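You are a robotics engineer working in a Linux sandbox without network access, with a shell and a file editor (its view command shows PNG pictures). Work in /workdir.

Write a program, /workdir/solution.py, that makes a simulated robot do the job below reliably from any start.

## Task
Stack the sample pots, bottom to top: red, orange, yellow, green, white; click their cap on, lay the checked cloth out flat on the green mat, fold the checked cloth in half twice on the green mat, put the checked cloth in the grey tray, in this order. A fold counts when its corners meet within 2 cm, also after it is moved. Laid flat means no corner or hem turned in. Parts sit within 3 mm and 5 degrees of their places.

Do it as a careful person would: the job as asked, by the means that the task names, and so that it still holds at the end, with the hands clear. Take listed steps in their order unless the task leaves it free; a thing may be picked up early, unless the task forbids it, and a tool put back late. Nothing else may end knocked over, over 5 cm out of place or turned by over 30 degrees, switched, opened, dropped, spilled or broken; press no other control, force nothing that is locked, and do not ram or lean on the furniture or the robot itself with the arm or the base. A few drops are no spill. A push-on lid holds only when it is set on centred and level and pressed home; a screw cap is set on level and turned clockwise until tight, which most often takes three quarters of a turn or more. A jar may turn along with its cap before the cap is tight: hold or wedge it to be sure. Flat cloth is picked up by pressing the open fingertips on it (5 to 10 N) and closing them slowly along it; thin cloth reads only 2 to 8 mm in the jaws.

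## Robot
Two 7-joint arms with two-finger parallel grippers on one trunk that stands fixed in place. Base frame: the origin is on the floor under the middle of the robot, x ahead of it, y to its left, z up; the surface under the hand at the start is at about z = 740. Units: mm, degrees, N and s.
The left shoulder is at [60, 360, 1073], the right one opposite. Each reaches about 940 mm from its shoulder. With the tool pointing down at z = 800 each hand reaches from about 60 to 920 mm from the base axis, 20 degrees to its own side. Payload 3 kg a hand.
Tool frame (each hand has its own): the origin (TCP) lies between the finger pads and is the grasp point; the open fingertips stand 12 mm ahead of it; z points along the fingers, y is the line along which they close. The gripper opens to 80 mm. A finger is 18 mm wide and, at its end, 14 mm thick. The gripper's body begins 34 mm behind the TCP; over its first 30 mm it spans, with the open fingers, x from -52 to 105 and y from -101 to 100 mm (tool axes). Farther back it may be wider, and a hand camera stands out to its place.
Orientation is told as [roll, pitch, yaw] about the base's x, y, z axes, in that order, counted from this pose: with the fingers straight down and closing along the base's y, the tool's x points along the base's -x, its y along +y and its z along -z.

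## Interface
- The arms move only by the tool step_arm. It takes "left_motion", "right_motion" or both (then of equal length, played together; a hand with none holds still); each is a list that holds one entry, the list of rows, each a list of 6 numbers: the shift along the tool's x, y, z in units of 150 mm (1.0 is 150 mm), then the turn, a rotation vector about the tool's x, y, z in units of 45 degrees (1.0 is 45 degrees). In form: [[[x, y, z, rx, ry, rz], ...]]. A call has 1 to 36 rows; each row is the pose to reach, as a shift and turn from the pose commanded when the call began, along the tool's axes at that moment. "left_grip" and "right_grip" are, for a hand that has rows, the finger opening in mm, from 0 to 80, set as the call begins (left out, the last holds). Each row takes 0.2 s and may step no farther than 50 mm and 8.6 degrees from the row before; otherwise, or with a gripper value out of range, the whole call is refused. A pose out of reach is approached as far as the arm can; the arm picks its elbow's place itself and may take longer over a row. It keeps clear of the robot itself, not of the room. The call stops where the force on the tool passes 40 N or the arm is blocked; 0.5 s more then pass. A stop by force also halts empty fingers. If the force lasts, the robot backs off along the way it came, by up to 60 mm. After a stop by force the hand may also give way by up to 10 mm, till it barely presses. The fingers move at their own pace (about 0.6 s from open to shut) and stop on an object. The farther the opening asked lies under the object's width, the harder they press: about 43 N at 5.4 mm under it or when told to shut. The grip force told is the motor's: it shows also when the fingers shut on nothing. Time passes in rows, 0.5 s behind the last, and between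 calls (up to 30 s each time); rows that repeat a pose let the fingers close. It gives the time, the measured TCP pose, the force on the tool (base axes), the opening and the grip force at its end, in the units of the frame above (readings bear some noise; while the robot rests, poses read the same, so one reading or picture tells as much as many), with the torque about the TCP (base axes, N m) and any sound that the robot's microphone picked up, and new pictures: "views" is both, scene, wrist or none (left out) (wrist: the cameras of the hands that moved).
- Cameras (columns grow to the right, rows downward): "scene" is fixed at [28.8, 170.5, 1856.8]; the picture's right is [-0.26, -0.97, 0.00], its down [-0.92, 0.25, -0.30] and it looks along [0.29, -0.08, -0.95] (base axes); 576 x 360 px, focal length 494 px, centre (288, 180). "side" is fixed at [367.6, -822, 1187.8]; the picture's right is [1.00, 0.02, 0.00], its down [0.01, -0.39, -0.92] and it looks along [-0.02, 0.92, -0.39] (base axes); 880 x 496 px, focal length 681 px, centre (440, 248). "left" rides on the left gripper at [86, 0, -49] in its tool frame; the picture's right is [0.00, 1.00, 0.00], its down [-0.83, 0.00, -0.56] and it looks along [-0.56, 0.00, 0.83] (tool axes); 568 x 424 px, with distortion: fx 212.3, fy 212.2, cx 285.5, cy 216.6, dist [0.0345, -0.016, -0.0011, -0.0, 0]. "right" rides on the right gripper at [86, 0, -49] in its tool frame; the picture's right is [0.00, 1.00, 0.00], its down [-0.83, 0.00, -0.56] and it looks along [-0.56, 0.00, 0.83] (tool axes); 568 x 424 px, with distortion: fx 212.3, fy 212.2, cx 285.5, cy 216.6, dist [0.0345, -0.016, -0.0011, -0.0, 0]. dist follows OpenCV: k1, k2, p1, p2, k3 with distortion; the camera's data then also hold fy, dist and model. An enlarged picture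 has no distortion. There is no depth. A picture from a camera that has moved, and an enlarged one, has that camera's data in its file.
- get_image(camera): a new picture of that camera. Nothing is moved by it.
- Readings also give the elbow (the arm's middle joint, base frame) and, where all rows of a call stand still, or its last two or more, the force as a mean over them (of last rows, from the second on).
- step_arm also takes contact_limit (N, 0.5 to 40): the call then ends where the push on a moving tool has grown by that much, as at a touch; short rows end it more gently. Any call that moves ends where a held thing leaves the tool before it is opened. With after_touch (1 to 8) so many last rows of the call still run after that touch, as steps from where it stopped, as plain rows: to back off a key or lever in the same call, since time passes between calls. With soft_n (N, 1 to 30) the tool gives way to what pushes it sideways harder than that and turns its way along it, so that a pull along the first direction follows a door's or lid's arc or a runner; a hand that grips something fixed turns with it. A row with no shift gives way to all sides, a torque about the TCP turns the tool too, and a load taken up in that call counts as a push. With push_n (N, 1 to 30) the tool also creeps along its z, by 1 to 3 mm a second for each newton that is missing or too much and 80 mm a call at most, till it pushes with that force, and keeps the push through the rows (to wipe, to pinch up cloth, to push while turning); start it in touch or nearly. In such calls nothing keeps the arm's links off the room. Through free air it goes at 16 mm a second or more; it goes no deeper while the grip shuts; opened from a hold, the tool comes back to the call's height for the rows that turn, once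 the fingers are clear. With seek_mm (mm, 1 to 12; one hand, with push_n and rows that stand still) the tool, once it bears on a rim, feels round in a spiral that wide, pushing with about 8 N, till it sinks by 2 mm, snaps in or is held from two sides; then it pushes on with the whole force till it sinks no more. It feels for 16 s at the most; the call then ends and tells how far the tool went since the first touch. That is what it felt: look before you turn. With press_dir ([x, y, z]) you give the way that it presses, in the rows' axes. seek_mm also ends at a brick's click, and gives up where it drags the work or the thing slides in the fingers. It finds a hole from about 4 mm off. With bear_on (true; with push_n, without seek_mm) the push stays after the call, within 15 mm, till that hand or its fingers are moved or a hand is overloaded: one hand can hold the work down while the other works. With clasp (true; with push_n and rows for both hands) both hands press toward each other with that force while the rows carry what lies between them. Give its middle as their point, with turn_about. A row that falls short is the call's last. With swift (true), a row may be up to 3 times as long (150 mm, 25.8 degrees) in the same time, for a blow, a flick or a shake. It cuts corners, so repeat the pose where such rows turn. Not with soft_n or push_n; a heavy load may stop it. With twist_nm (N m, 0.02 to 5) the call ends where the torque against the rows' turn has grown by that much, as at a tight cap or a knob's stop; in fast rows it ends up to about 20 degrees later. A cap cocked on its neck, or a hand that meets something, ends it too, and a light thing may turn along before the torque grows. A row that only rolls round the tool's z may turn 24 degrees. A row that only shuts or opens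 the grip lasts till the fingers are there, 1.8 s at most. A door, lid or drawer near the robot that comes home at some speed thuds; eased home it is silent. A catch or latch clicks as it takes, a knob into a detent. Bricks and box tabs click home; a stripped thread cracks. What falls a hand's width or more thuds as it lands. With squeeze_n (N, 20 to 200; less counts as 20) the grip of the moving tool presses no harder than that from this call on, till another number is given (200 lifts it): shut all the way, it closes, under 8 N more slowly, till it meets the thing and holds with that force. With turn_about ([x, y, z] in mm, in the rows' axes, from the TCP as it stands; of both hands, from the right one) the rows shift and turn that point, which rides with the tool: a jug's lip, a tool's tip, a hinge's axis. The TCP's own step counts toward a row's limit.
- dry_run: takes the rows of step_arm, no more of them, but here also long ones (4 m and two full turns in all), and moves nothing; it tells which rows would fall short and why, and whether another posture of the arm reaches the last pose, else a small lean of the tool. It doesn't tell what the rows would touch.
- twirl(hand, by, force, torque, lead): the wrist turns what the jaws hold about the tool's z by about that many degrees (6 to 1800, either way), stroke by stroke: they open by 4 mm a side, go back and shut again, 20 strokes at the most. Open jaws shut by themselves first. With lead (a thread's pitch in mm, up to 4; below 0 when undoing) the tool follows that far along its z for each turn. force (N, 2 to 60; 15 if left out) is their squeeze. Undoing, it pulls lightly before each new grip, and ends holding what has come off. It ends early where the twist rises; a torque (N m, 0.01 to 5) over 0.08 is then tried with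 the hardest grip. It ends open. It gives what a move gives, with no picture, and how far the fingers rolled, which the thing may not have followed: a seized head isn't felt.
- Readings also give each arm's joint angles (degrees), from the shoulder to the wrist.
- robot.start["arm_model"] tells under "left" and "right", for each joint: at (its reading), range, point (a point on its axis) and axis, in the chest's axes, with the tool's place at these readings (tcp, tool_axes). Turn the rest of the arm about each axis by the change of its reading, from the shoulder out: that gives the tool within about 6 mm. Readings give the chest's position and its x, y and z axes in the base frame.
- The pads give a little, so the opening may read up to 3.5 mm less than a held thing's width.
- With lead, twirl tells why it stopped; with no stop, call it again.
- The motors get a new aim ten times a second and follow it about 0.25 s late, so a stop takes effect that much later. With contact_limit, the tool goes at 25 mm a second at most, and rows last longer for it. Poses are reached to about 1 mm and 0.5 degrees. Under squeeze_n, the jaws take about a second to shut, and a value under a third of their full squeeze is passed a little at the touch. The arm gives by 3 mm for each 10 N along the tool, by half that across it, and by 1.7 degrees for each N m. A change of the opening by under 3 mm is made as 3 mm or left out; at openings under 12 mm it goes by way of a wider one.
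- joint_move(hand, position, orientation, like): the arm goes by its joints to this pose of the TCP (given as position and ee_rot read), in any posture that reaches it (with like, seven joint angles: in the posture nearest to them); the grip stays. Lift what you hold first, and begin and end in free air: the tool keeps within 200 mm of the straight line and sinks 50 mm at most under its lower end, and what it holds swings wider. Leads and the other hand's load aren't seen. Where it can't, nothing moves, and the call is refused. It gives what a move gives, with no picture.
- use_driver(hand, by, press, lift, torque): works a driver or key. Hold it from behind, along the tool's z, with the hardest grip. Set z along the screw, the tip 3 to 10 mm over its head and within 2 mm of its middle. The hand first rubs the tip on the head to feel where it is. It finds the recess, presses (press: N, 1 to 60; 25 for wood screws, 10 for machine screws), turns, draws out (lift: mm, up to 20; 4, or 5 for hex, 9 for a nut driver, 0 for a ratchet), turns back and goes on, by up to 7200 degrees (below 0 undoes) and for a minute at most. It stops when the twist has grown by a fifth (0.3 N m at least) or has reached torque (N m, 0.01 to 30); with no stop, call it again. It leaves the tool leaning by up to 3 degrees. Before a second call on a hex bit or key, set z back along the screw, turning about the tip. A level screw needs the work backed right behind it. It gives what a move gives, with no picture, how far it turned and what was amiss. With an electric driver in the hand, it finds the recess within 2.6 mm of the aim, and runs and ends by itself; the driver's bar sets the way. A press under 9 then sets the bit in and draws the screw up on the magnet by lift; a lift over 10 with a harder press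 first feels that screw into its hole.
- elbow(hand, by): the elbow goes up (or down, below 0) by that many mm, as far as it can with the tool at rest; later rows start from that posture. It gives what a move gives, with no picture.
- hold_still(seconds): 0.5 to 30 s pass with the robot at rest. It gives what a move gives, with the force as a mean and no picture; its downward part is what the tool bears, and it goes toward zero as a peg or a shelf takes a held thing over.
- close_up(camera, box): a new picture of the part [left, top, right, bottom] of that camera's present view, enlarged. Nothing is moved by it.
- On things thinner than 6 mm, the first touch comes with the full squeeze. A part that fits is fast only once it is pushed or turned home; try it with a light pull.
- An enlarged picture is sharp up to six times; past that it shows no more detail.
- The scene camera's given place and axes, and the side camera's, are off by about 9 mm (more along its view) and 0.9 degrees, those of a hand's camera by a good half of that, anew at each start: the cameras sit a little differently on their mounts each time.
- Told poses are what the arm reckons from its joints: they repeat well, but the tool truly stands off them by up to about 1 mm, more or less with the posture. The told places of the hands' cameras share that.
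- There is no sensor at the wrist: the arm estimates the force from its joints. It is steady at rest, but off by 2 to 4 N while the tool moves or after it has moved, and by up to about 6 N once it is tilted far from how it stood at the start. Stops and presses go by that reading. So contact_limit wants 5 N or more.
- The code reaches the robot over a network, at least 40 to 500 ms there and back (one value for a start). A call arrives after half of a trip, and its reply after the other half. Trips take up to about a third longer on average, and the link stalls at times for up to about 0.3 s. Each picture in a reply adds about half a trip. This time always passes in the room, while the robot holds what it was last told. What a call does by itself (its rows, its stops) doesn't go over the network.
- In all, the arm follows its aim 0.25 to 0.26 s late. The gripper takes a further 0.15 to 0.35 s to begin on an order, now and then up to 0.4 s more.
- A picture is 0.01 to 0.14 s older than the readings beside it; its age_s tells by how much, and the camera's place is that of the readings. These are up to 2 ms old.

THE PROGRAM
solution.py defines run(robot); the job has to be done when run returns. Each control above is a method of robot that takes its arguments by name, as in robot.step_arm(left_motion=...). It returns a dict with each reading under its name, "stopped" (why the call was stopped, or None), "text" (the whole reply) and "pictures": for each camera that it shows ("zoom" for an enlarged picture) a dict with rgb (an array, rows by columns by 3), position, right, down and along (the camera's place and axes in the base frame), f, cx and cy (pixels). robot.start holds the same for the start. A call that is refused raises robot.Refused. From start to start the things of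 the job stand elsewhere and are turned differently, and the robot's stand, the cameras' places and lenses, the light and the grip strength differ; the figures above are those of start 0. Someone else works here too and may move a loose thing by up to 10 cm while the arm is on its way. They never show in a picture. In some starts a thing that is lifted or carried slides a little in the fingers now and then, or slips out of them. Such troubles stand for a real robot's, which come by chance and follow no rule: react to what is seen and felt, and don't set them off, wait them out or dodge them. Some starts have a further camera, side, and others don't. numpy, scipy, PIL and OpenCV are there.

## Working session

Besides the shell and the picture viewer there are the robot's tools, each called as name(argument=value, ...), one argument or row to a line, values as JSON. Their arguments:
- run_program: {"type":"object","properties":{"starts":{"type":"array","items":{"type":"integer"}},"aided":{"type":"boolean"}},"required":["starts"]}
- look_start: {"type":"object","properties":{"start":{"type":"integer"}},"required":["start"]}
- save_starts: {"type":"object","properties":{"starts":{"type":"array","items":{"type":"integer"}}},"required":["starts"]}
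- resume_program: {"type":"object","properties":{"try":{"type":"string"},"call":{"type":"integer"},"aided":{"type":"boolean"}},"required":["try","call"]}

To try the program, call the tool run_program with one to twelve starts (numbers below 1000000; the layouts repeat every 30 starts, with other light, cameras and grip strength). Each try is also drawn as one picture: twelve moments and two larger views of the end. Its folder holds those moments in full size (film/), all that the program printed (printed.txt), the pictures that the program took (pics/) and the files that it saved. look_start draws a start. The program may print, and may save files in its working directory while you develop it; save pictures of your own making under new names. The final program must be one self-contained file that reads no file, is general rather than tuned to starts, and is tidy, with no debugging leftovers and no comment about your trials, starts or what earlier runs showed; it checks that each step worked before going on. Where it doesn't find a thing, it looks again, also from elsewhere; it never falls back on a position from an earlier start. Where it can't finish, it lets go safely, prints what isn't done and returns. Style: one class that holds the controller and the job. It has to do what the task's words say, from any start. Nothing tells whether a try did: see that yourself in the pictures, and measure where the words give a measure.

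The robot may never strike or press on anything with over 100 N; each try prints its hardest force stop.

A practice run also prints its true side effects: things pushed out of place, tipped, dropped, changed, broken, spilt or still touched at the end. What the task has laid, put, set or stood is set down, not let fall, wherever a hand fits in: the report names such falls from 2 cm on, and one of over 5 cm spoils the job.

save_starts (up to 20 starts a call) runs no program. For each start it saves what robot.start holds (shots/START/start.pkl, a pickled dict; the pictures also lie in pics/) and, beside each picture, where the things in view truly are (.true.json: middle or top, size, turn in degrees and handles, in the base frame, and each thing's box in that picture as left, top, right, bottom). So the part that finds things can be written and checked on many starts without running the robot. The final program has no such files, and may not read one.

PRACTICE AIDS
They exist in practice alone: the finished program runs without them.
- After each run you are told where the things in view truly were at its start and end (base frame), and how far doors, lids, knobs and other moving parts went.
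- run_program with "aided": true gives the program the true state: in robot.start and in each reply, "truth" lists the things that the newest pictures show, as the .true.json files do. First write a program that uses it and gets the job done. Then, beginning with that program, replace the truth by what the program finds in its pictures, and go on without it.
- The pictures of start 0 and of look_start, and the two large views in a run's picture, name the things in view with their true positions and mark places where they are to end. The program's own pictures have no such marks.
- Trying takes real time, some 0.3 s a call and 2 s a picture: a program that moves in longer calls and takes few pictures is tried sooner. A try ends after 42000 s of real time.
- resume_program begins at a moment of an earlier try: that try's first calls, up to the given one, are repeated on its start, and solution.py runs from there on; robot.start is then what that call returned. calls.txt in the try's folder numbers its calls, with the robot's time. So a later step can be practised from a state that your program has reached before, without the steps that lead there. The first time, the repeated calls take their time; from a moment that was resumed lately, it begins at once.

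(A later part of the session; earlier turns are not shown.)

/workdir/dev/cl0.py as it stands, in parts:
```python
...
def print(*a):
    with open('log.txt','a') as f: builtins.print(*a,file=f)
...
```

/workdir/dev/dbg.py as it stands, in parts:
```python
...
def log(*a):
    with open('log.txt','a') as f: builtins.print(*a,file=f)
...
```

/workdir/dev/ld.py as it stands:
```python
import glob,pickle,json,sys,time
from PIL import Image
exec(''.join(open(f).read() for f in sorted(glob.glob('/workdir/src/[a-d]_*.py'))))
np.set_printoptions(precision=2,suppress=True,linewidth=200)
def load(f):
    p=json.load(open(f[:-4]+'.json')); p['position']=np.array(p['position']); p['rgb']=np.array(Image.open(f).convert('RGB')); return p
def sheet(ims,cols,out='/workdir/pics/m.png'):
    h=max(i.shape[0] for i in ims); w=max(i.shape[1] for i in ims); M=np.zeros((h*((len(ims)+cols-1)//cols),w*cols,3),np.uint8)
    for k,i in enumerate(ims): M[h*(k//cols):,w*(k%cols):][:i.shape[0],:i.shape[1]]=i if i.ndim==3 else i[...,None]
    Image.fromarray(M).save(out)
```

run_program(
  starts=[139,150,151,152,153,154,155,156,157,158,159,160],
  aided=true,
)

```text
start 139: the program ran to its end; ended at 957 s after 510 calls; force stops 0; side effects: none; picture: runs/081_start139/film.png
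truly, at the start (base frame, mm): red sample pot middle [382.0, 46.0, 760.0], turned -80.0 degrees; orange sample pot middle [320.0, -136.0, 760.0], turned -97.0 degrees; yellow sample pot middle [410.0, -119.0, 760.0], turned 91.0 degrees; green sample pot middle [381.0, -33.0, 760.0], turned -95.0 degrees; white sample pot middle [299.0, 30.0, 760.0], turned 19.0 degrees; black pot cap middle [305.0, -48.0, 748.0], turned -99.0 degrees; checked cloth middle [419.0, 317.0, 766.0], its own corners [[392.0, 266.0, 741.0], [475.0, 218.0, 742.0], [384.0, 277.0, 785.0], [322.0, 428.0, 741.0]], 16% lying open; green mat top [498.0, 395.0, 740.0], turned -90.0 degrees; grey tray top [573.0, -45.0, 744.0], turned -90.0 degrees; grey tray middle [573.0, -45.0, 755.0], turned -90.0 degrees
truly, at the end (base frame, mm): red sample pot middle [382.0, 46.0, 760.0], turned -79.0 degrees; orange sample pot middle [320.0, -136.0, 760.0], turned -97.0 degrees; yellow sample pot middle [410.0, -119.0, 760.0], turned 91.0 degrees; green sample pot middle [381.0, -33.0, 760.0], turned -95.0 degrees; white sample pot middle [299.0, 30.0, 760.0], turned 19.0 degrees; black pot cap middle [305.0, -48.0, 748.0], turned -99.0 degrees; checked cloth middle [530.0, 428.0, 763.0], its own corners [[441.0, 386.0, 741.0], [499.0, 410.0, 742.0], [489.0, 383.0, 741.0], [521.0, 432.0, 795.0]], 15% lying open; green mat top [498.0, 395.0, 740.0], turned -90.0 degrees; grey tray top [573.0, -45.0, 744.0], turned -90.0 degrees; grey tray middle [573.0, -45.0, 755.0], turned -90.0 degrees; yellow t-shirt middle [392.0, 844.0, 770.0], its own corners (two of the hem, then the upper outer ends) [[314.0, 865.0, 742.0], [381.0, 816.0, 744.0], [380.0, 759.0, 741.0], [337.0, 934.0, 741.0]], the middle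 of its top edge [490.0, 820.0, 749.0], 17% lying open
Stopped, because practice time is over. Not done: laying out and folding the cloth, and putting it in the tray.

start 150: the program ran to its end; ended at 703 s after 358 calls; force stops 0; side effects: none; picture: runs/081_start150/film.png
truly, at the start (base frame, mm): red sample pot middle [400.0, -55.0, 760.0], turned -60.0 degrees; orange sample pot middle [297.0, -209.0, 760.0], turned -106.0 degrees; yellow sample pot middle [384.0, -254.0, 760.0], turned -172.0 degrees; green sample pot middle [391.0, -165.0, 760.0], turned -12.0 degrees; white sample pot middle [306.0, -25.0, 760.0], turned -89.0 degrees; black pot cap middle [299.0, -120.0, 748.0], turned -164.0 degrees; checked cloth middle [445.0, 252.0, 763.0], its own corners [[419.0, 197.0, 741.0], [488.0, 141.0, 741.0], [401.0, 228.0, 800.0], [364.0, 399.0, 741.0]], 19% lying open; green mat top [498.0, 295.0, 740.0], turned -90.0 degrees; grey tray top [573.0, -145.0, 744.0], turned -90.0 degrees; grey tray middle [573.0, -145.0, 755.0], turned -90.0 degrees
truly, at the end (base frame, mm): red sample pot middle [400.0, -55.0, 760.0], turned -60.0 degrees; orange sample pot middle [297.0, -209.0, 760.0], turned -106.0 degrees; yellow sample pot middle [384.0, -254.0, 760.0], turned -172.0 degrees; green sample pot middle [391.0, -165.0, 760.0], turned -12.0 degrees; white sample pot middle [306.0, -25.0, 760.0], turned -89.0 degrees; black pot cap middle [299.0, -120.0, 748.0], turned -164.0 degrees; checked cloth middle [583.0, -149.0, 749.0], its own corners [[492.0, -57.0, 749.0], [492.0, -57.0, 745.0], [499.0, -49.0, 745.0], [497.0, -60.0, 760.0]], 25% lying open; green mat top [498.0, 295.0, 740.0], turned -90.0 degrees;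 grey tray top [573.0, -145.0, 744.0], turned -90.0 degrees; grey tray middle [573.0, -145.0, 755.0], turned -90.0 degrees; yellow t-shirt middle [391.0, 745.0, 770.0], its own corners (two of the hem, then the upper outer ends) [[314.0, 766.0, 742.0], [380.0, 716.0, 744.0], [379.0, 659.0, 741.0], [336.0, 834.0, 741.0]], the middle of its top edge [490.0, 720.0, 749.0], 17% lying open

start 151: the program ran to its end; ended at 921 s after 454 calls; force stops 2, the hardest at 51 N; side effects: none; picture: runs/081_start151/film.png
truly, at the start (base frame, mm): red sample pot middle [408.0, -1.0, 760.0], turned -73.0 degrees; orange sample pot middle [286.0, -239.0, 760.0], turned -173.0 degrees; yellow sample pot middle [363.0, -256.0, 760.0], turned 93.0 degrees; green sample pot middle [403.0, -148.0, 760.0], turned -98.0 degrees; white sample pot middle [304.0, -26.0, 760.0], turned -91.0 degrees; black pot cap middle [321.0, -99.0, 748.0], turned -170.0 degrees; checked cloth middle [503.0, 198.0, 765.0], its own corners [[478.0, 144.0, 742.0], [548.0, 100.0, 743.0], [448.0, 193.0, 741.0], [447.0, 355.0, 741.0]], 17% lying open; green mat top [498.0, 295.0, 740.0], turned -90.0 degrees; grey tray top [573.0, -145.0, 744.0], turned -90.0 degrees; grey tray middle [573.0, -145.0, 755.0], turned -90.0 degrees
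truly, at the end (base frame, mm): red sample pot middle [408.0, -1.0, 760.0], turned -73.0 degrees; orange sample pot middle [286.0, -239.0, 760.0], turned -173.0 degrees; yellow sample pot middle [363.0, -256.0, 760.0], turned 93.0 degrees; green sample pot middle [403.0, -148.0, 760.0], turned -98.0 degrees; white sample pot middle [304.0, -26.0, 760.0], turned -91.0 degrees; black pot cap middle [321.0, -99.0, 748.0], turned -170.0 degrees; checked cloth middle [451.0, 232.0, 748.0], its own corners [[549.0, 195.0, 783.0], [536.0, 37.0, 741.0], [551.0, 435.0, 749.0], [300.0, 251.0, 773.0]], 52% lying open; green mat top [498.0, 295.0, 740.0], turned -90.0 degrees; grey tray top [573.0, -145.0, 744.0], turned -90.0 degrees; grey tray middle [573.0, -145.0, 755.0], turned -90.0 degrees; yellow t-shirt middle [391.0, 745.0, 770.0], its own corners (two of the hem, then the upper outer ends) [[314.0, 766.0, 742.0], [380.0, 716.0, 744.0], [379.0, 659.0, 741.0], [336.0, 834.0, 741.0]], the middle of its top edge [490.0, 720.0, 749.0], 17% lying open
Stopped, because practice time is over. Not done: laying out and folding the cloth, and putting it in the tray.

start 152: the program ran to its end; ended at 959 s after 497 calls; force stops 0; side effects: none; picture: runs/081_start152/film.png
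truly, at the start (base frame, mm): red sample pot middle [412.0, -65.0, 760.0], turned -89.0 degrees; orange sample pot middle [296.0, -201.0, 760.0], turned 169.0 degrees; yellow sample pot middle [384.0, -217.0, 760.0], turned -98.0 degrees; green sample pot middle [394.0, -142.0, 760.0], turned -94.0 degrees; white sample pot middle [321.0, -20.0, 760.0], turned 100.0 degrees; black pot cap middle [318.0, -118.0, 748.0], turned -10.0 degrees; checked cloth middle [439.0, 298.0, 764.0], its own corners [[417.0, 273.0, 741.0], [472.0, 198.0, 742.0], [375.0, 268.0, 753.0], [394.0, 463.0, 742.0]], 16% lying open; green mat top [498.0, 295.0, 740.0], turned -90.0 degrees; grey tray top [573.0, -145.0, 744.0], turned -90.0 degrees; grey tray middle [573.0, -145.0, 755.0], turned -90.0 degrees
truly, at the end (base frame, mm): red sample pot middle [412.0, -65.0, 760.0], turned -89.0 degrees; orange sample pot middle [296.0, -201.0, 760.0], turned 169.0 degrees; yellow sample pot middle [384.0, -217.0, 760.0], turned -98.0 degrees; green sample pot middle [394.0, -142.0, 760.0], turned -94.0 degrees; white sample pot middle [321.0, -20.0, 760.0], turned 100.0 degrees; black pot cap middle [318.0, -118.0, 748.0], turned -10.0 degrees; checked cloth middle [481.0, 179.0, 745.0], its own corners [[401.0, 266.0, 741.0], [395.0, 265.0, 755.0], [382.0, 266.0, 741.0], [380.0, 258.0, 742.0]], 26% lying open; green mat top [498.0, 295.0, 740.0], turned -90.0 degrees; grey tray top [573.0, -145.0, 744.0], turned -90.0 degrees; grey tray middle [573.0, -145.0, 755.0], turned -90.0 degrees; yellow t-shirt middle [392.0, 744.0, 770.0], its own corners (two of the hem, then the upper outer ends) [[314.0, 765.0, 742.0], [380.0, 716.0, 744.0], [379.0, 659.0, 741.0], [337.0, 834.0, 741.0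]], the middle of its top edge [490.0, 720.0, 749.0], 17% lying open
Stopped, because practice time is over. Not done: laying out and folding the cloth, and putting it in the tray.

start 153: the program ran to its end; ended at 934 s after 527 calls; force stops 0; side effects: none; picture: runs/081_start153/film.png
truly, at the start (base frame, mm): red sample pot middle [405.0, -154.0, 760.0], turned -146.0 degrees; orange sample pot middle [307.0, -307.0, 760.0], turned 158.0 degrees; yellow sample pot middle [388.0, -306.0, 760.0], turned -86.0 degrees; green sample pot middle [391.0, -233.0, 760.0], turned -90.0 degrees; white sample pot middle [314.0, -147.0, 760.0], turned 46.0 degrees; black pot cap middle [312.0, -230.0, 748.0], turned 179.0 degrees; checked cloth middle [459.0, 93.0, 766.0], its own corners [[442.0, 54.0, 741.0], [490.0, -5.0, 743.0], [411.0, 75.0, 766.0], [412.0, 249.0, 741.0]], 16% lying open; green mat top [498.0, 195.0, 740.0], turned -90.0 degrees; grey tray top [573.0, -245.0, 744.0], turned -90.0 degrees; grey tray middle [573.0, -245.0, 755.0], turned -90.0 degrees
truly, at the end (base frame, mm): red sample pot middle [410.0, -166.0, 760.0], turned -154.0 degrees; orange sample pot middle [307.0, -307.0, 760.0], turned 158.0 degrees; yellow sample pot middle [388.0, -306.0, 760.0], turned -86.0 degrees; green sample pot middle [391.0, -233.0, 760.0], turned -90.0 degrees; white sample pot middle [314.0, -147.0, 760.0], turned 46.0 degrees; black pot cap middle [312.0, -230.0, 748.0], turned 179.0 degrees; checked cloth middle [475.0, 242.0, 742.0], its own corners [[654.0, 35.0, 741.0], [313.0, 51.0, 756.0], [295.0, 438.0, 755.0], [635.0, 447.0, 748.0]], 96% lying open; green mat top [498.0, 195.0, 740.0], turned -90.0 degrees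; grey tray top [573.0, -245.0, 744.0], turned -90.0 degrees; grey tray middle [573.0, -245.0, 755.0], turned -90.0 degrees; yellow t-shirt middle [391.0, 645.0, 770.0], its own corners (two of the hem, then the upper outer ends) [[314.0, 666.0, 742.0], [380.0, 616.0, 744.0], [379.0, 559.0, 741.0], [336.0, 734.0, 741.0]], the middle of its top edge [490.0, 620.0, 749.0], 17% lying open
Stopped, because practice time is over. Not done: laying out and folding the cloth, and putting it in the tray.

start 154: the program ran to its end; ended at 908 s after 510 calls; force stops 0; side effects: none; picture: runs/081_start154/film.png
truly, at the start (base frame, mm): red sample pot middle [393.0, -17.0, 760.0], turned -90.0 degrees; orange sample pot middle [301.0, -220.0, 760.0], turned -89.0 degrees; yellow sample pot middle [399.0, -243.0, 760.0], turned -93.0 degrees; green sample pot middle [400.0, -159.0, 760.0], turned -92.0 degrees; white sample pot middle [317.0, -58.0, 760.0], turned -88.0 degrees; black pot cap middle [308.0, -146.0, 748.0], turned -6.0 degrees; checked cloth middle [466.0, 302.0, 764.0], its own corners [[439.0, 266.0, 741.0], [498.0, 190.0, 741.0], [420.0, 298.0, 790.0], [443.0, 476.0, 741.0]], 18% lying open; green mat top [498.0, 295.0, 740.0], turned -90.0 degrees; grey tray top [573.0, -145.0, 744.0], turned -90.0 degrees; grey tray middle [573.0, -145.0, 755.0], turned -90.0 degrees
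truly, at the end (base frame, mm): red sample pot middle [393.0, -17.0, 760.0], turned -90.0 degrees; orange sample pot middle [301.0, -220.0, 760.0], turned -89.0 degrees; yellow sample pot middle [399.0, -243.0, 760.0], turned -93.0 degrees; green sample pot middle [400.0, -159.0, 760.0], turned -92.0 degrees; white sample pot middle [317.0, -58.0, 760.0], turned -88.0 degrees; black pot cap middle [308.0, -146.0, 748.0], turned -6.0 degrees; checked cloth middle [471.0, 260.0, 742.0], its own corners [[297.0, 461.0, 754.0], [631.0, 447.0, 760.0], [647.0, 54.0, 741.0], [311.0, 74.0, 741.0]], 96% lying open; green mat top [498.0, 295.0, 740.0], turned -90.0 degrees; grey tray top [573.0, -145.0, 744.0], turned -90.0 degrees; grey tray middle [573.0, -145.0, 755.0], turned -90.0 degrees; yellow t-shirt middle [391.0, 745.0, 770.0], its own corners (two of the hem, then the upper outer ends) [[314.0, 766.0, 742.0], [380.0, 716.0, 744.0], [379.0, 659.0, 741.0], [336.0, 834.0, 741.0]], the middle of its top edge [490.0, 720.0, 749.0], 17% lying open
Stopped, because practice time is over. Not done: laying out and folding the cloth, and putting it in the tray.

start 155: the program ran to its end; ended at 928 s after 474 calls; force stops 0; side effects: none; picture: runs/081_start155/film.png
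truly, at the start (base frame, mm): red sample pot middle [391.0, -14.0, 760.0], turned 168.0 degrees; orange sample pot middle [322.0, -239.0, 760.0], turned -19.0 degrees; yellow sample pot middle [408.0, -247.0, 760.0], turned -89.0 degrees; green sample pot middle [407.0, -95.0, 760.0], turned -73.0 degrees; white sample pot middle [297.0, -32.0, 760.0], turned 74.0 degrees; black pot cap middle [328.0, -135.0, 748.0], turned 13.0 degrees; checked cloth middle [473.0, 310.0, 764.0], its own corners [[437.0, 271.0, 741.0], [506.0, 219.0, 747.0], [414.0, 277.0, 744.0], [383.0, 428.0, 741.0]], 18% lying open; green mat top [498.0, 295.0, 740.0], turned -90.0 degrees; grey tray top [573.0, -145.0, 744.0], turned -90.0 degrees; grey tray middle [573.0, -145.0, 755.0], turned -90.0 degrees; yellow t-shirt middle [391.0, 745.0, 770.0], its own corners (two of the hem, then the upper outer ends) [[314.0, 766.0, 742.0], [380.0, 716.0, 744.0], [379.0, 659.0, 741.0], [336.0, 834.0, 741.0]], the middle of its top edge [490.0, 720.0, 749.0], 17% lying open
truly, at the end (base frame, mm): red sample pot middle [391.0, -14.0, 760.0], turned 168.0 degrees; orange sample pot middle [322.0, -239.0, 760.0], turned -19.0 degrees; yellow sample pot middle [408.0, -247.0, 760.0], turned -89.0 degrees; green sample pot middle [407.0, -95.0, 760.0], turned -73.0 degrees; white sample pot middle [297.0, -32.0, 760.0], turned 74.0 degrees; black pot cap middle [328.0, -135.0, 748.0], turned 13.0 degrees; checked cloth middle [466.0, 258.0, 742.0], its own corners [[292.0, 65.0, 754.0], [600.0, 82.0, 741.0], [646.0, 459.0, 743.0], [307.0, 450.0, 758.0]], 97% lying open; green mat top [498.0, 295.0, 740.0], turned -90.0 degrees; grey tray top [573.0, -145.0, 744.0], turned -90.0 degrees;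 grey tray middle [573.0, -145.0, 755.0], turned -90.0 degrees; yellow t-shirt middle [391.0, 745.0, 770.0], its own corners (two of the hem, then the upper outer ends) [[314.0, 766.0, 742.0], [380.0, 716.0, 744.0], [379.0, 659.0, 741.0], [336.0, 834.0, 741.0]], the middle of its top edge [490.0, 720.0, 749.0], 17% lying open
Stopped, because practice time is over. Not done: laying out and folding the cloth, and putting it in the tray.

start 156: the program ran to its end; ended at 937 s after 517 calls; force stops 0; side effects: none; picture: runs/081_start156/film.png
truly, at the start (base frame, mm): red sample pot middle [392.0, -43.0, 760.0], turned 30.0 degrees; orange sample pot middle [314.0, -246.0, 760.0], turned 132.0 degrees; yellow sample pot middle [403.0, -242.0, 760.0], turned -93.0 degrees; green sample pot middle [412.0, -148.0, 760.0], turned -87.0 degrees; white sample pot middle [304.0, -15.0, 760.0], turned -69.0 degrees; black pot cap middle [310.0, -146.0, 748.0], turned -174.0 degrees; checked cloth middle [447.0, 276.0, 764.0], its own corners [[430.0, 242.0, 741.0], [486.0, 166.0, 743.0], [386.0, 269.0, 741.0], [451.0, 455.0, 742.0]], 18% lying open; green mat top [498.0, 295.0, 740.0], turned -90.0 degrees; grey tray top [573.0, -145.0, 744.0], turned -90.0 degrees; grey tray middle [573.0, -145.0, 755.0], turned -90.0 degrees
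truly, at the end (base frame, mm): red sample pot middle [392.0, -43.0, 760.0], turned 30.0 degrees; orange sample pot middle [314.0, -246.0, 760.0], turned 132.0 degrees; yellow sample pot middle [403.0, -242.0, 760.0], turned -93.0 degrees; green sample pot middle [412.0, -148.0, 760.0], turned -87.0 degrees; white sample pot middle [304.0, -15.0, 760.0], turned -69.0 degrees; black pot cap middle [310.0, -146.0, 748.0], turned -174.0 degrees; checked cloth middle [443.0, 211.0, 752.0], its own corners [[430.0, 198.0, 752.0], [525.0, 208.0, 744.0], [555.0, 198.0, 741.0], [394.0, 300.0, 746.0]], 25% lying open; green mat top [498.0, 295.0, 740.0], turned -90.0 degrees; grey tray top [573.0, -145.0, 744.0], turned -90.0 degrees; grey tray middle [573.0, -145.0, 755.0], turned -90.0 degrees; yellow t-shirt middle [391.0, 745.0, 770.0], its own corners (two of the hem, then the upper outer ends) [[314.0, 766.0, 742.0], [380.0, 716.0, 744.0], [379.0, 659.0, 741.0], [336.0, 834.0, 741.0]], the middle of its top edge [490.0, 720.0, 749.0], 17% lying open
Stopped, because practice time is over. Not done: laying out and folding the cloth, and putting it in the tray.

start 157: the program ran to its end; ended at 922 s after 529 calls; force stops 0; side effects: none; picture: runs/081_start157/film.png
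truly, at the start (base frame, mm): red sample pot middle [394.0, 50.0, 760.0], turned 6.0 degrees; orange sample pot middle [303.0, -157.0, 760.0], turned -87.0 degrees; yellow sample pot middle [383.0, -128.0, 760.0], turned -92.0 degrees; green sample pot middle [397.0, -49.0, 760.0], turned 36.0 degrees; white sample pot middle [307.0, 37.0, 760.0], turned -125.0 degrees; black pot cap middle [302.0, -61.0, 748.0], turned 5.0 degrees; checked cloth middle [445.0, 388.0, 763.0], its own corners [[411.0, 348.0, 741.0], [492.0, 271.0, 744.0], [400.0, 348.0, 741.0], [386.0, 559.0, 743.0]], 19% lying open; green mat top [498.0, 395.0, 740.0], turned -90.0 degrees; grey tray top [573.0, -45.0, 744.0], turned -90.0 degrees; grey tray middle [573.0, -45.0, 755.0], turned -90.0 degrees
truly, at the end (base frame, mm): red sample pot middle [394.0, 50.0, 760.0], turned 6.0 degrees; orange sample pot middle [303.0, -157.0, 760.0], turned -87.0 degrees; yellow sample pot middle [383.0, -128.0, 760.0], turned -92.0 degrees; green sample pot middle [397.0, -49.0, 760.0], turned 36.0 degrees; white sample pot middle [307.0, 37.0, 760.0], turned -125.0 degrees; black pot cap middle [302.0, -61.0, 748.0], turned 5.0 degrees; checked cloth middle [419.0, 337.0, 744.0], its own corners [[356.0, 80.0, 741.0], [588.0, 316.0, 755.0], [334.0, 596.0, 762.0], [552.0, 339.0, 754.0]], 54% lying open; green mat top [498.0, 395.0, 740.0], turned -90.0 degrees; grey tray top [573.0, -45.0, 744.0], turned -90.0 degrees; grey tray middle [573.0, -45.0, 755.0], turned -90.0 degrees; yellow t-shirt middle [391.0, 845.0, 770.0], its own corners (two of the hem, then the upper outer ends) [[314.0, 866.0, 742.0], [380.0, 816.0, 744.0], [379.0, 759.0, 741.0], [336.0, 934.0, 741.0]], the middle of its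 top edge [490.0, 820.0, 749.0], 17% lying open
Stopped, because practice time is over. Not done: laying out and folding the cloth, and putting it in the tray.

start 158: the program ran to its end; ended at 962 s after 481 calls; force stops 1, the hardest at 48 N; side effects: none; picture: runs/081_start158/film.png
truly, at the start (base frame, mm): red sample pot middle [397.0, 17.0, 760.0], turned -23.0 degrees; orange sample pot middle [322.0, -185.0, 760.0], turned -80.0 degrees; yellow sample pot middle [404.0, -174.0, 760.0], turned 61.0 degrees; green sample pot middle [391.0, -77.0, 760.0], turned -114.0 degrees; white sample pot middle [302.0, 39.0, 760.0], turned -103.0 degrees; black pot cap middle [299.0, -55.0, 748.0], turned -153.0 degrees; checked cloth middle [486.0, 278.0, 764.0], its own corners [[459.0, 250.0, 741.0], [525.0, 181.0, 741.0], [432.0, 258.0, 772.0], [423.0, 429.0, 741.0]], 17% lying open; green mat top [498.0, 345.0, 740.0], turned -90.0 degrees; grey tray top [573.0, -95.0, 744.0], turned -90.0 degrees; grey tray middle [573.0, -95.0, 755.0], turned -90.0 degrees
truly, at the end (base frame, mm): red sample pot middle [398.0, 15.0, 760.0], turned -24.0 degrees; orange sample pot middle [322.0, -185.0, 760.0], turned -80.0 degrees; yellow sample pot middle [404.0, -174.0, 760.0], turned 61.0 degrees; green sample pot middle [391.0, -77.0, 760.0], turned -114.0 degrees; white sample pot middle [300.0, 33.0, 760.0], turned -101.0 degrees; black pot cap middle [299.0, -55.0, 748.0], turned -153.0 degrees; checked cloth middle [466.0, 212.0, 755.0], its own corners [[431.0, 282.0, 757.0], [550.0, 226.0, 741.0], [398.0, 372.0, 741.0], [325.0, 101.0, 741.0]], 30% lying open; green mat top [498.0, 345.0, 740.0], turned -90.0 degrees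; grey tray top [573.0, -95.0, 744.0], turned -90.0 degrees; grey tray middle [573.0, -95.0, 755.0], turned -90.0 degrees; yellow t-shirt middle [391.0, 795.0, 770.0], its own corners (two of the hem, then the upper outer ends) [[314.0, 816.0, 742.0], [380.0, 766.0, 744.0], [379.0, 709.0, 741.0], [336.0, 884.0, 741.0]], the middle of its top edge [490.0, 770.0, 749.0], 17% lying open
Stopped, because practice time is over. Not done: laying out and folding the cloth, and putting it in the tray.

start 159: the program ran to its end; ended at 912 s after 431 calls; force stops 0; side effects: none; picture: runs/081_start159/film.png
truly, at the start (base frame, mm): red sample pot middle [386.0, 20.0, 760.0], turned -73.0 degrees; orange sample pot middle [315.0, -199.0, 760.0], turned 72.0 degrees; yellow sample pot middle [406.0, -162.0, 760.0], turned -93.0 degrees; green sample pot middle [413.0, -77.0, 760.0], turned -88.0 degrees; white sample pot middle [262.0, 60.0, 760.0], turned 131.0 degrees; black pot cap middle [288.0, -67.0, 748.0], turned -142.0 degrees; checked cloth middle [490.0, 308.0, 764.0], its own corners [[453.0, 265.0, 741.0], [519.0, 190.0, 741.0], [453.0, 317.0, 784.0], [506.0, 480.0, 741.0]], 19% lying open; grey tray top [573.0, -95.0, 744.0], turned -90.0 degrees; grey tray middle [573.0, -95.0, 755.0], turned -90.0 degrees
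truly, at the end (base frame, mm): red sample pot middle [387.0, 9.0, 760.0], turned -79.0 degrees; orange sample pot middle [315.0, -199.0, 760.0], turned 72.0 degrees; yellow sample pot middle [406.0, -162.0, 760.0], turned -93.0 degrees; green sample pot middle [413.0, -77.0, 760.0], turned -88.0 degrees; white sample pot middle [176.0, 11.0, 72.0], turned 96.0 degrees; black pot cap middle [288.0, -67.0, 748.0], turned -142.0 degrees; checked cloth middle [420.0, 233.0, 749.0], its own corners [[357.0, 2.0, 741.0], [614.0, 217.0, 751.0], [421.0, 413.0, 741.0], [449.0, 290.0, 750.0]], 52% lying open; green mat top [498.0, 345.0, 740.0], turned -90.0 degrees; grey tray top [573.0, -95.0, 744.0], turned -90.0 degrees; grey tray middle [573.0, -95.0, 755.0], turned -90.0 degrees; yellow t-shirt middle [391.0, 795.0, 770.0], its own corners (two of the hem, then the upper outer ends) [[314.0, 816.0, 742.0], [380.0, 766.0, 744.0], [379.0, 709.0, 741.0], [336.0, 884.0, 741.0]], the middle of its top edge [490.0, 770.0, 749.0], 17% lying open
Stopped, because practice time is over. Not done: laying out and folding the cloth, and putting it in the tray.

start 160: the program ran to its end; ended at 923 s after 446 calls; force stops 1, the hardest at 60 N; side effects: none; picture: runs/081_start160/film.png
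truly, at the start (base frame, mm): red sample pot middle [381.0, -111.0, 760.0], turned 122.0 degrees; orange sample pot middle [314.0, -329.0, 760.0], turned 170.0 degrees; yellow sample pot middle [397.0, -328.0, 760.0], turned -89.0 degrees; green sample pot middle [403.0, -243.0, 760.0], turned 41.0 degrees; white sample pot middle [288.0, -123.0, 760.0], turned 13.0 degrees; black pot cap middle [271.0, -242.0, 748.0], turned -64.0 degrees; checked cloth middle [443.0, 205.0, 763.0], its own corners [[420.0, 169.0, 741.0], [469.0, 107.0, 746.0], [404.0, 223.0, 764.0], [417.0, 388.0, 743.0]], 19% lying open; green mat top [498.0, 195.0, 740.0], turned -90.0 degrees; grey tray top [573.0, -245.0, 744.0], turned -90.0 degrees; grey tray middle [573.0, -245.0, 755.0], turned -90.0 degrees
truly, at the end (base frame, mm): red sample pot middle [381.0, -111.0, 760.0], turned 122.0 degrees; orange sample pot middle [314.0, -329.0, 760.0], turned 170.0 degrees; yellow sample pot middle [397.0, -328.0, 760.0], turned -89.0 degrees; green sample pot middle [403.0, -243.0, 760.0], turned 41.0 degrees; white sample pot middle [288.0, -123.0, 760.0], turned 13.0 degrees; black pot cap middle [271.0, -242.0, 748.0], turned -64.0 degrees; checked cloth middle [393.0, 223.0, 751.0], its own corners [[262.0, 289.0, 744.0], [495.0, 230.0, 753.0], [563.0, 213.0, 746.0], [478.0, 153.0, 741.0]], 32% lying open; green mat top [498.0, 195.0, 740.0], turned -90.0 degrees; grey tray top [573.0, -245.0, 744.0], turned -90.0 degrees; grey tray middle [573.0, -245.0, 755.0], turned -90.0 degrees; yellow t-shirt middle [392.0, 644.0, 770.0], its own corners (two of the hem, then the upper outer ends) [[314.0, 665.0, 742.0], [380.0, 616.0, 744.0], [379.0, 559.0, 741.0], [337.0, 734.0, 741.0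]], the middle of its top edge [490.0, 620.0, 749.0], 18% lying open
Stopped, because practice time is over. Not done: laying out and folding the cloth, and putting it in the tray.
```

```bash
cd /workdir; python3 dev/ev.py runs/081_*; grep -H "^jaws" runs/081_*/log.txt | sed 's/runs.081_start//; s/.log.txt:jaws//' | tr '\n' ';'
```

```text
081_start139 |#24 (16) fl cast#44 (41) (31) sp397 (38) fl sp439 (52) fl sp452 (36) fl cast#151 (34) (35) sp453 (56) dr (56) fl cast#215 (39) sp481 (49) fl sp392 (96) dr (98) FOLD1#275 (51) sf8 sf3 FOLD2#301 (27 m39) sf18 shake_out#333 (19) fl cast#375 (16) #379! no second corner came to lie open (14) fl cast#409 (36) (27) (36) (28) #461stretch:LEFT sp481 #462! the cloth slipped out of a hand (22) fl cast#487 (15) (15) #496! no second corner came to lie open #506GIVEUP practice time is over
081_start150 |#24 (19) fl cast#54 (21) #58! no second corner came to lie open (18) fl cast#86 (34) sp383 (48) fl sp449 (56) fl sp423 (38) fl cast#172 (46) sp482 (52) fl sp388 (85) lay#223 sp368 (98) FOLD1#250 (51) sf5 sf3 FOLD2#274 (26 m17) sf5 s (26 m15) sf5 dr (26 m14) sf6 PUT#318 (20 m14) (25 m18) sf9 #352DONE 695.8
081_start151 |#24 (17) fl cast#42 (41) (52) sp481 (56) fl sp319 (74) fl sp335 (63) fl sp481 (43) fl cast#154 (42) sp481 (51) fl swap#183 #192gather:F48 sp361 (94) lay#209 sp369 (99) FOLD1#236 (51) sf7 sf5 FOLD2#259 (27 m41) shake_out#289 (46) fl cast#327 (33) (35) sp412 (34) fl sp452 (50) fl cast#397 (40) sp478 (51) fl swap#426 #439gather:F51 sp323 #446GIVEUP practice time is over
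081_start152 |#24 (16) fl cast#41 (24) #45! no second corner came to lie open (15) fl cast#73 (40) sp482 (50) fl sp326 (92) fl sp361 (90) lay#146 sp370 (99) FOLD1#172 (51) sf6 sf6 FOLD2#197 (27 m30) sf17 shake_out#227 (20) fl cast#264 (19) #268! no second corner came to lie open (15) fl cast#295 (39) (30) sp415 (35) fl sp454 (56) fl cast#364 (51) sp481 (69) fl sp384 (89) lay#415 sp368 (98) FOLD1#442 (51) sf4 sf5 FOLD2#465 #493GIVEUP practice time is over
081_start153 |#24 (16) fl cast#42 (40) (52) sp395 (85) lay#78 sp370 (100) FOLD1#104 (51) sf5 sf3 FOLD2#129 (27 m31) sf16 s (27 m31) sf16 dr (26 m32) sf16 PUT#174 (20 m32) (26 m30) sf27 FETCH#208 #234REDO 424.2 (15) fl cast#251 (18) #255! no second corner came to lie open (15) fl cast#283 (32) sp433 (51) fl sp314 (79) tips#334 sp298 (97) fl cast#377 (42) (40) sp482 (39) fl sp379 (86) tips#434 sp349 (89) lay#465 sp369 (96) lay#496 sp368 #523GIVEUP practice time is over
081_start154 |#24 (18) fl cast#42 (43) sp406 (71) tips#72 sp287 (82) dr (83) lay#113 sp369 (97) FOLD1#141 (51) sf5 sf4 FOLD2#164 (27 m36) shake_out#193 (22 m62) fl cast#229 (31) (25) sp315 (39) fl sp356 (52) fl sp371 (28) fl sp332 (18) fl cast#343 (35) (46) (37) (40) sp481 (53) fl swap#391 sp406 (70) tips#417 sp262 (78) lay#449 sp370 (96) s s s (96) s s s #506GIVEUP practice time is over
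081_start155 |#24 (18) fl cast#41 (44) sp434 (75) dr (74) lay#81 sp368 (98) FOLD1#108 (52) shake_out#132 (23) fl cast#168 (34) sp481 (50) fl sp390 (82) lay#219 sp369 (100) s s (100) s s (100) lay#272 sp368 (99) lay#304 sp368 (99) s s s (99) s s (99) lay#361 sp369 (100) tips#393 sp368 (99) s s (100) s (100) lay#443 sp370 #470GIVEUP practice time is over
081_start156 |#24 (18) fl cast#41 (42) (56) (52) (55) sp430 (61) fl sp458 (52) fl cast#124 (45) sp480 (54) fl sp378 (86) lay#176 sp367 (99) s s (100) s s (100) lay#229 sp368 (99) s s (100) s s (100) lay#282 sp369 (100) s s (100) s (100) lay#332 sp370 (100) FOLD1#359 (51) sf6 sf4 FOLD2#383 (28 m39) shake_out#413 (22) fl cast#451 (38) (36) (33) sp408 (50) fl sp374 #509GIVEUP practice time is over
081_start157 |#24 (19) fl cast#41 (42) sp481 (63) fl sp396 (92) dr (98) FOLD1#99 (51) sf6 sf3 FOLD2#122 (27 m47) shake_out#151 (32) fl cast#187 (33) sp479 (52) fl swap#217 sp363 (68) dr (73) tips#254 sp266 #272carry:OOR (79) lay#285 sp370 (83) lay#316 sp369 (83) fl cast#361 (49) sp481 (71) fl sp380 (89) tips#412 sp369 (84) tips#444 sp370 (80) fl cast#489 (42) sp480 (53) fl swap#519 #520hover:OOR #520! the left hand does not reach the cloth #525GIVEUP practice time is over
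081_start158 |#24 (17) fl cast#41 (42) sp481 (49) fl sp380 (79) dr (86) lay#104 sp369 (99) s (99) FOLD1#137 (51) sf3 sf4 FOLD2#160 (28 m52) shake_out#189 (33) fl cast#225 (46) sp483 (46) fl swap#255 #266gather:F48 sp350 (93) lay#281 sp368 (98) FOLD1#308 (51) sf6 sf3 FOLD2#331 (26 m35) sf23 shake_out#361 (16) fl #388! the cloth's edge is not where it was (16) fl cast#411 (22) #415! no second corner came to lie open (19) fl cast#442 (40) (34) sp434 #473GIVEUP practice time is over
081_start159 |#24 (19) fl cast#41 (37) (52) sp483 (56) fl sp330 (94) fl sp386 (85) dr (86) lay#131 sp369 #155let_go:THUD (100) FOLD1#158 (51) sf3 sf4 FOLD2#182 (26 m21) sf8 s (26 m20) sf8 dr (26 m20) sf8 PUT#227 (18 m22) (27 m37) FETCH#260 #287REDO 606.6 (15 m53) fl cast#305 (26) #309! no second corner came to lie open (18) fl cast#337 (14) (14) #346! no second corner came to lie open (14) fl cast#386 (33) (33) sp441 (69) dr #427GIVEUP practice time is over
081_start160 |#24 (19) fl cast#42 (44) sp482 (42) fl swap#71 #82gather:F60 sp390 (85) lay#97 sp368 (98) FOLD1#125 (52) sf5 sf5 FOLD2#149 (27 m27) shake_out#178 (23) fl cast#214 (44) (46) sp481 (55) fl sp374 (83) lay#272 sp368 (98) s s (98) s s (99) FOLD1#321 (51) sf8 sf4 FOLD2#345 (27 m53) shake_out#375 (40) fl cast#412 (35) sp441 #437GIVEUP practice time is over
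139 3.7 4.1;139 7.0 4.1;150 2.7 2.7;150 8.0 3.4;151 2.3 2.3;151 4.2 4.0;152 2.6 2.6;152 13.0 4.4;152 2.3 2.3;152 7.5 3.6;153 2.3 2.6;153 4.0 5.0;154 2.2 2.2;154 4.0 3.4;155 2.3 2.5;156 2.4 2.4;156 4.0 4.6;157 2.4 2.5;157 4.0 11.5;158 2.4 2.4;158 3.6 3.6;158 2.6 2.4;158 10.4 5.8;159 2.2 2.2;159 5.1 3.8;160 2.5 2.5;160 4.0 4.0;160 2.5 2.5;160 4.0 3.8;
```

```bash
cd /workdir; cat > dev/f2.py <<'EOF'
import sys,re,numpy as np
np.set_printoptions(linewidth=200)
for d in sys.argv[1:]:
    L=open(d+'/log.txt').read().split('\n')
    for i,l in enumerate(L):
        if l.startswith('DO fold_second'):
            pre=next(m for m in L[i::-1] if m.startswith('cloth')); post=next((m for m in L[i:] if m.startswith('cloth')),None)
            if post is None: continue
            C=lambda m:np.array(eval(re.search(r'\[\[.*\]\]',m).group(0)),float)
            a,b=C(pre),C(post)
            far=sorted(np.argsort(-a[:,0])[:2],key=lambda k:-a[k,2]); near=sorted(np.argsort(a[:,0])[:2],key=lambda k:a[k,2])
            o=far+near
            k=next(k for k in range(i,len(L)) if L[k].startswith('jaws'))
            cs=[m for m in L[k:L.index(post,i)] if 'carry<' in m][-1]
            P=np.array([[float(v) for v in m.split()] for m in re.findall(r'[lr]\[([^\]]*)\]',cs)]).mean(0)
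            t=np.radians(10); R=np.array([[np.cos(t),-np.sin(t)],[np.sin(t),np.cos(t)]])
            q=((b[o,:2]-P[:2])@R).round().astype(int)
            n=next(m for m in L[i:] if m.startswith('#')).split()[0]
            print(d[5:8],d[-3:],n,L[k][5:],'x',q[:,0],'y',q[:,1],'z',(b[o,2]-740).astype(int),'m',eval(post.split(' d')[-1])[5], re.search(r'\[[\d ]+\]',post).group(0))
EOF
python3 dev/f2.py runs/081_*; cat dev/pv.py; ls runs/081_start157 | head -30 | tr '\n' ' '
```

```text
081 139 #304 7.0 4.1 x [-132 -123 -158 -129] y [ 99 109  93  90] z [ 1  6  1 17] m 39 [213 221 193 185]
081 150 #277 8.0 3.4 x [-132 -140 -138 -133] y [105 104 109 102] z [ 1  1  7 17] m 17 [213 212 172 186]
081 151 #262 4.2 4.0 x [-114 -123 -150 -134] y [97 88 77 87] z [ 5  2  1 17] m 41 [214 225 200 184]
081 152 #200 13.0 4.4 x [-123 -145 -123 -124] y [109 100 110 114] z [ 1  1 10 17] m 30 [214 220 191 186]
081 153 #132 4.0 5.0 x [-109 -129 -140 -123] y [ 92 100  90 101] z [ 1  7  6 12] m 31 [215 216 193 182]
081 154 #167 4.0 3.4 x [-122 -130 -156 -128] y [109 102  95 100] z [ 1  1  1 23] m 36 [213 218 195 185]
081 156 #386 4.0 4.6 x [-120 -153 -123 -122] y [104  92 113  86] z [ 8  3 18  6] m 39 [215 224 203 186]
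081 157 #125 4.0 11.5 x [-113 -135 -160 -143] y [ 93 105  99 103] z [1 2 3 5] m 47 [212 218 197 188]
081 158 #163 3.6 3.6 x [-127 -136 -172 -139] y [91 86 64 83] z [ 1 10  2 16] m 52 [216 223 214 183]
081 158 #334 10.4 5.8 x [-142 -140 -150 -126] y [ 70  95  92 100] z [13  4  7 20] m 35 [217 224 194 177]
081 159 #185 5.1 3.8 x [-126 -132 -140 -134] y [99 95 91 85] z [ 1 11 11 16] m 21 [221 218 180 175]
081 160 #152 4.0 4.0 x [-141 -151 -124 -134] y [ 97  95  92 110] z [ 1  2  5 11] m 27 [210 225 186 184]
081 160 #348 4.0 3.8 x [ -94 -141 -125 -124] y [ 87 112  98 110] z [ 2  1  3 12] m 53 [209 220 199 179]
exec(open('/workdir/dev/ld.py').read())
# usage: pv.py width cols run_start:n:n  raw pictures taken from call n on (-1: last)
w,cols=int(sys.argv[1]),int(sys.argv[2]); ims=[]
for a in sys.argv[3:]:
  d,*ns=a.split(':'); num=lambda f:int(f.split('/')[-1].split('_')[0])
  fs=sorted(glob.glob('runs/'+d.replace('_','_start')+'/*.pkl'),key=num)
  for n in map(int,ns):
    f=([f for f in fs if num(f)>=n>=0]+fs[-1:])[0]
    im=pickle.load(open(f,'rb'))[0]['rgb']; s=min(w/im.shape[1],.8*w/im.shape[0]); im=cv2.resize(im,None,fx=s,fy=s,interpolation=cv2.INTER_AREA)
    cv2.putText(im,f'{d[4:]}#{num(f)}',(2,12),0,.45,(255,255,0)); ims.append(im)
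sheet(ims,cols)
002_get_bearings.pkl 004_get_bearings.pkl 006_get_bearings.pkl 008_get_bearings.pkl 010_get_bearings.pkl 013_get_bearings.pkl 015_get_bearings.pkl 017_get_bearings.pkl 020_locate_tray.pkl 026_see_cloth.pkl 027_see_cloth.pkl 032_edge_shift.pkl 046_see_cloth.pkl 047_see_cloth.pkl 049_edge_shift.pkl 067_see_cloth.pkl 068_see_cloth.pkl 070_edge_shift.pkl 089_see_cloth.pkl 090_see_cloth.pkl 100_see_cloth.pkl 101_see_cloth.pkl 113_pinched.png 123_see_cloth.pkl 124_see_cloth.pkl 142_pinched.png 152_see_cloth.pkl 153_see_cloth.pkl 172_see_cloth.pkl 173_see_cloth.pkl 
```

```bash
cd /workdir; python3 dev/pv.py 330 4 081_139:333 081_151:289 081_152:227 081_153:158 081_154:193 081_156:413 081_157:153 081_158:189:361 081_160:178:375 081_150:303; cp pics/m.png pics/m1.png; python3 - <<'EOF'
import cv2,glob,numpy as np
ims=[]
for d in sorted(glob.glob('runs/081_*')):
    fs=sorted(glob.glob(d+'/*pinched.png'))
    for f in fs[1::2]:
        im=cv2.imread(f)[60:380,100:470]; im=cv2.resize(im,None,fx=.85,fy=.85); cv2.putText(im,f[14:21],(2,12),0,.45,(255,255,0)); ims.append(im)
ims=ims[:12]
cv2.imwrite('pics/m2.png',np.vstack([np.hstack(ims[i:i+4]) for i in (0,4,8)]))
EOF
```

```text
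(no output)
```

View /workdir/pics/m1.png

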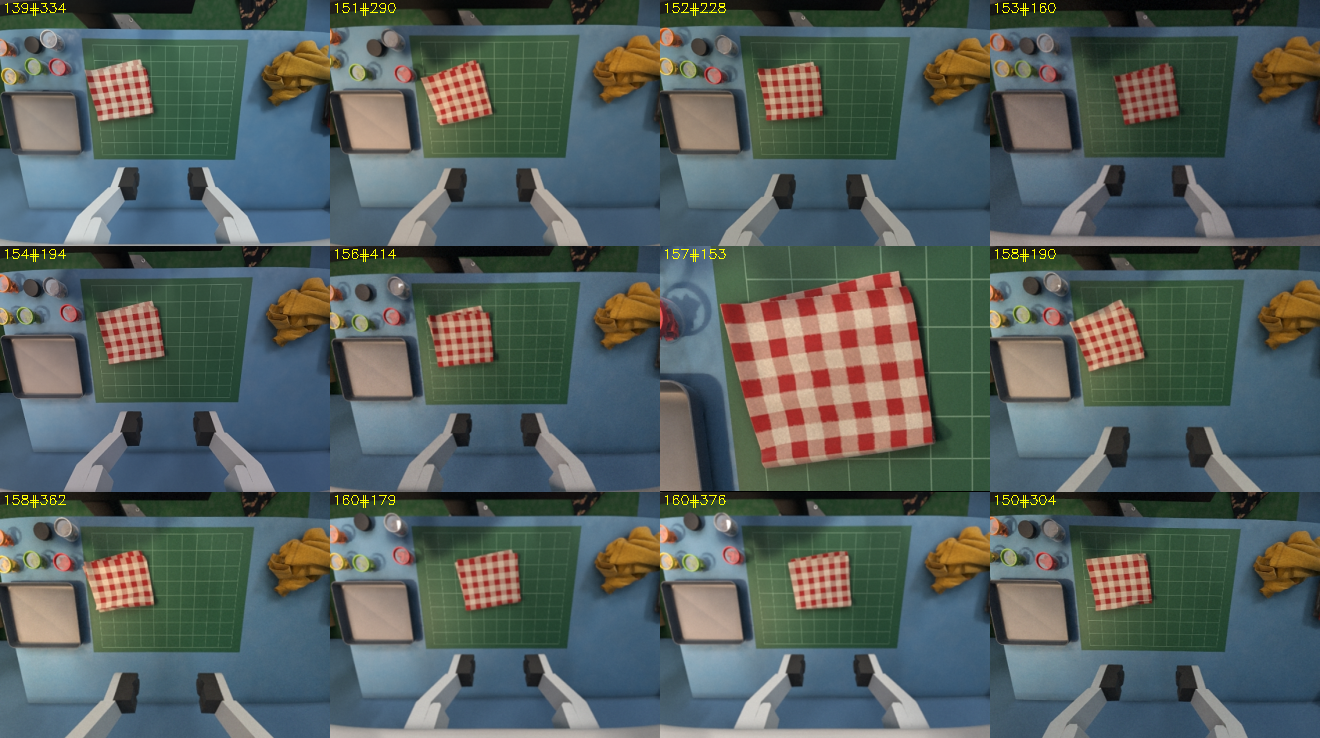

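```bash
cd /workdir; python3 dev/ev.py runs/060_* runs/062_* runs/064_* 2>/dev/null | grep -oE "\([0-9]+ m[0-9,]+\)[ sf0-9]*FOLD2#[0-9]+ [^(]*\([0-9]+ m[0-9]+\)([ sfdr0-9]*\([0-9]+ m[0-9]+\))*" | sed -E 's/sf[0-9]+ //g; s/\([0-9]+ m/(/g; s/FOLD2#[0-9]+/>/' | tr '\n' ';'; echo; sed -n '/def fold_across/,/def corners_meet/p' src_064/h_fold.py; python3 dev/f2.py runs/07[2-8]_* 2>&1 | tail -3; grep -h "^cloth" runs/07[3-7]_*/log.txt | cut -c1-180 | grep -v "0.5[12] "
```

```text
    def fold_across(self, cloth):
        """Takes both layers by their right end, and draws them on until the top layer's checks are in their place."""
        corners = corners_of(cloth)
        edge, goal = (corners[-1, y] + 85 * unit(corners[1, y] - corners[-1, y]) for y in (-1, 1))
        way = unit(goal - edge)
        self.pinch({"left": (edge, way)}, UPRIGHT, 44, roll=4, creep=0.55)
        if self.opening("left") < 4.3 and self.thin_pinches < 3:
            self.thin_pinches += 1
            return self.unroll({"left": (edge, -way)}, UPRIGHT, 40, 8)
        goals = self.turn_over({"left": (goal - 7 * X, way)}, way, UPRIGHT, 35, 10)
        goal, sides, flap = goals["left"][0], np.array([np.cross(way, Z), -way]), 55
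        self.travel({"right": (goal + [50, -370, 300], tool(0, 20))})
        for _ in range(4):
            self.carry(self.short_of(goals, UPRIGHT, flap, 10), step=12)
            by_bend = 33 - 2 * self.edge_shift("right", goal - 220 * way, way) @ way
            phases = check_phases(self.picture("right"), goal + [-78, 2 * CHECK_PERIOD] @ sides + 10 * Z, sides)
            missing = check_shift(phases, self.phases[-1, -1], by_bend)[1]
            flap -= np.clip(missing, 0, flap - 14)
            if missing < 4:
                break
        self.unroll(goals, UPRIGHT, flap, 10)
        self.folds = 2

    def corners_meet(self, cloth, slack):
072 136 #28 3.2 3.5 x [-118 -144 -180 -135] y [118 114  82  97] z [ 1  1  1 16] m 71 [205 249 225 179]
cloth 0.267 [212 223 192 179] 0.955 [23, 10, 5] [[340, 227, 741], [344, 234, 741], [403, 239, 741], [373, 255, 753]] 0.27 top758 d[8, 36, 37, 44, 59, 64]
cloth 0.274 [215 217 183 190] 0.984 [14, 7, 3] [[357, 278, 741], [383, 292, 742], [390, 293, 741], [388, 289, 756]] 0.28 top764 d[7, 15, 15, 29, 36, 36]
cloth 0.27 [212 216 189 184] 0.977 [9, 8, 6] [[355, 246, 745], [353, 253, 741], [367, 258, 741], [381, 258, 756]] 0.27 top764 d[8, 14, 17, 20, 30, 32]
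cloth 0.297 [208 258 268 175] 0.83 [80, 57, 34] [[327, 163, 776], [398, 182, 741], [371, 220, 741], [368, 238, 755]] 0.28 top781 d[23, 46, 65, 80, 81, 88]
cloth 0.268 [210 219 182 183] 0.989 [10, 2, 2] [[394, 273, 741], [407, 279, 741], [416, 281, 741], [404, 270, 754]] 0.26 top762 d[9, 14, 16, 16, 20, 23]
```

```bash
cd /workdir; python3 - <<'EOF'
import glob
for d in sorted(glob.glob('runs/05[2-9]_*')+glob.glob('runs/06[0-4]_*')):
    try: L=open(d+'/log.txt').read().split('\n')
    except: continue
    for i,l in enumerate(L):
        if l.startswith('DO fold_across'):
            try:
                pre=next(m for m in L[i::-1] if m.startswith('cloth')); post=next((m for m in L[i:] if m.startswith('cloth')),None)
                print(d[6:8],eval(pre.split(' d')[-1])[:2],eval(post.split(' d')[-1])[5],end='; ')
            except Exception as e: pass
EOF
```

```text
52 [9, 18] 25; 52 [7, 22] 240; 52 [13, 13] 18; 53 [2, 10] 20; 53 [7, 13] 204; 53 [4, 21] 18; 60 [1, 18] 204; 60 [7, 17] 14; 60 [6, 18] 25; 60 [6, 12] 49; 60 [14, 17] 53; 60 [8, 12] 13; 61 [5, 5] 10; 61 [11, 17] 46; 61 [8, 9] 21; 61 [7, 13] 32; 61 [6, 10] 29; 61 [12, 13] 33; 61 [18, 24] 17; 61 [7, 12] 13; 61 [2, 13] 27; 61 [16, 16] 16; 61 [6, 8] 9; 63 [11, 17] 35; 63 [5, 11] 31; 64 [8, 12] 21; 64 [10, 12] 403; 64 [10, 18] 407; 64 [10, 19] 407; 64 [10, 18] 408; 64 [12, 18] 29; 64 [2, 20] 30; 64 [7, 13] 422; 64 [6, 13] 408; 64 [10, 14] 33; 
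```

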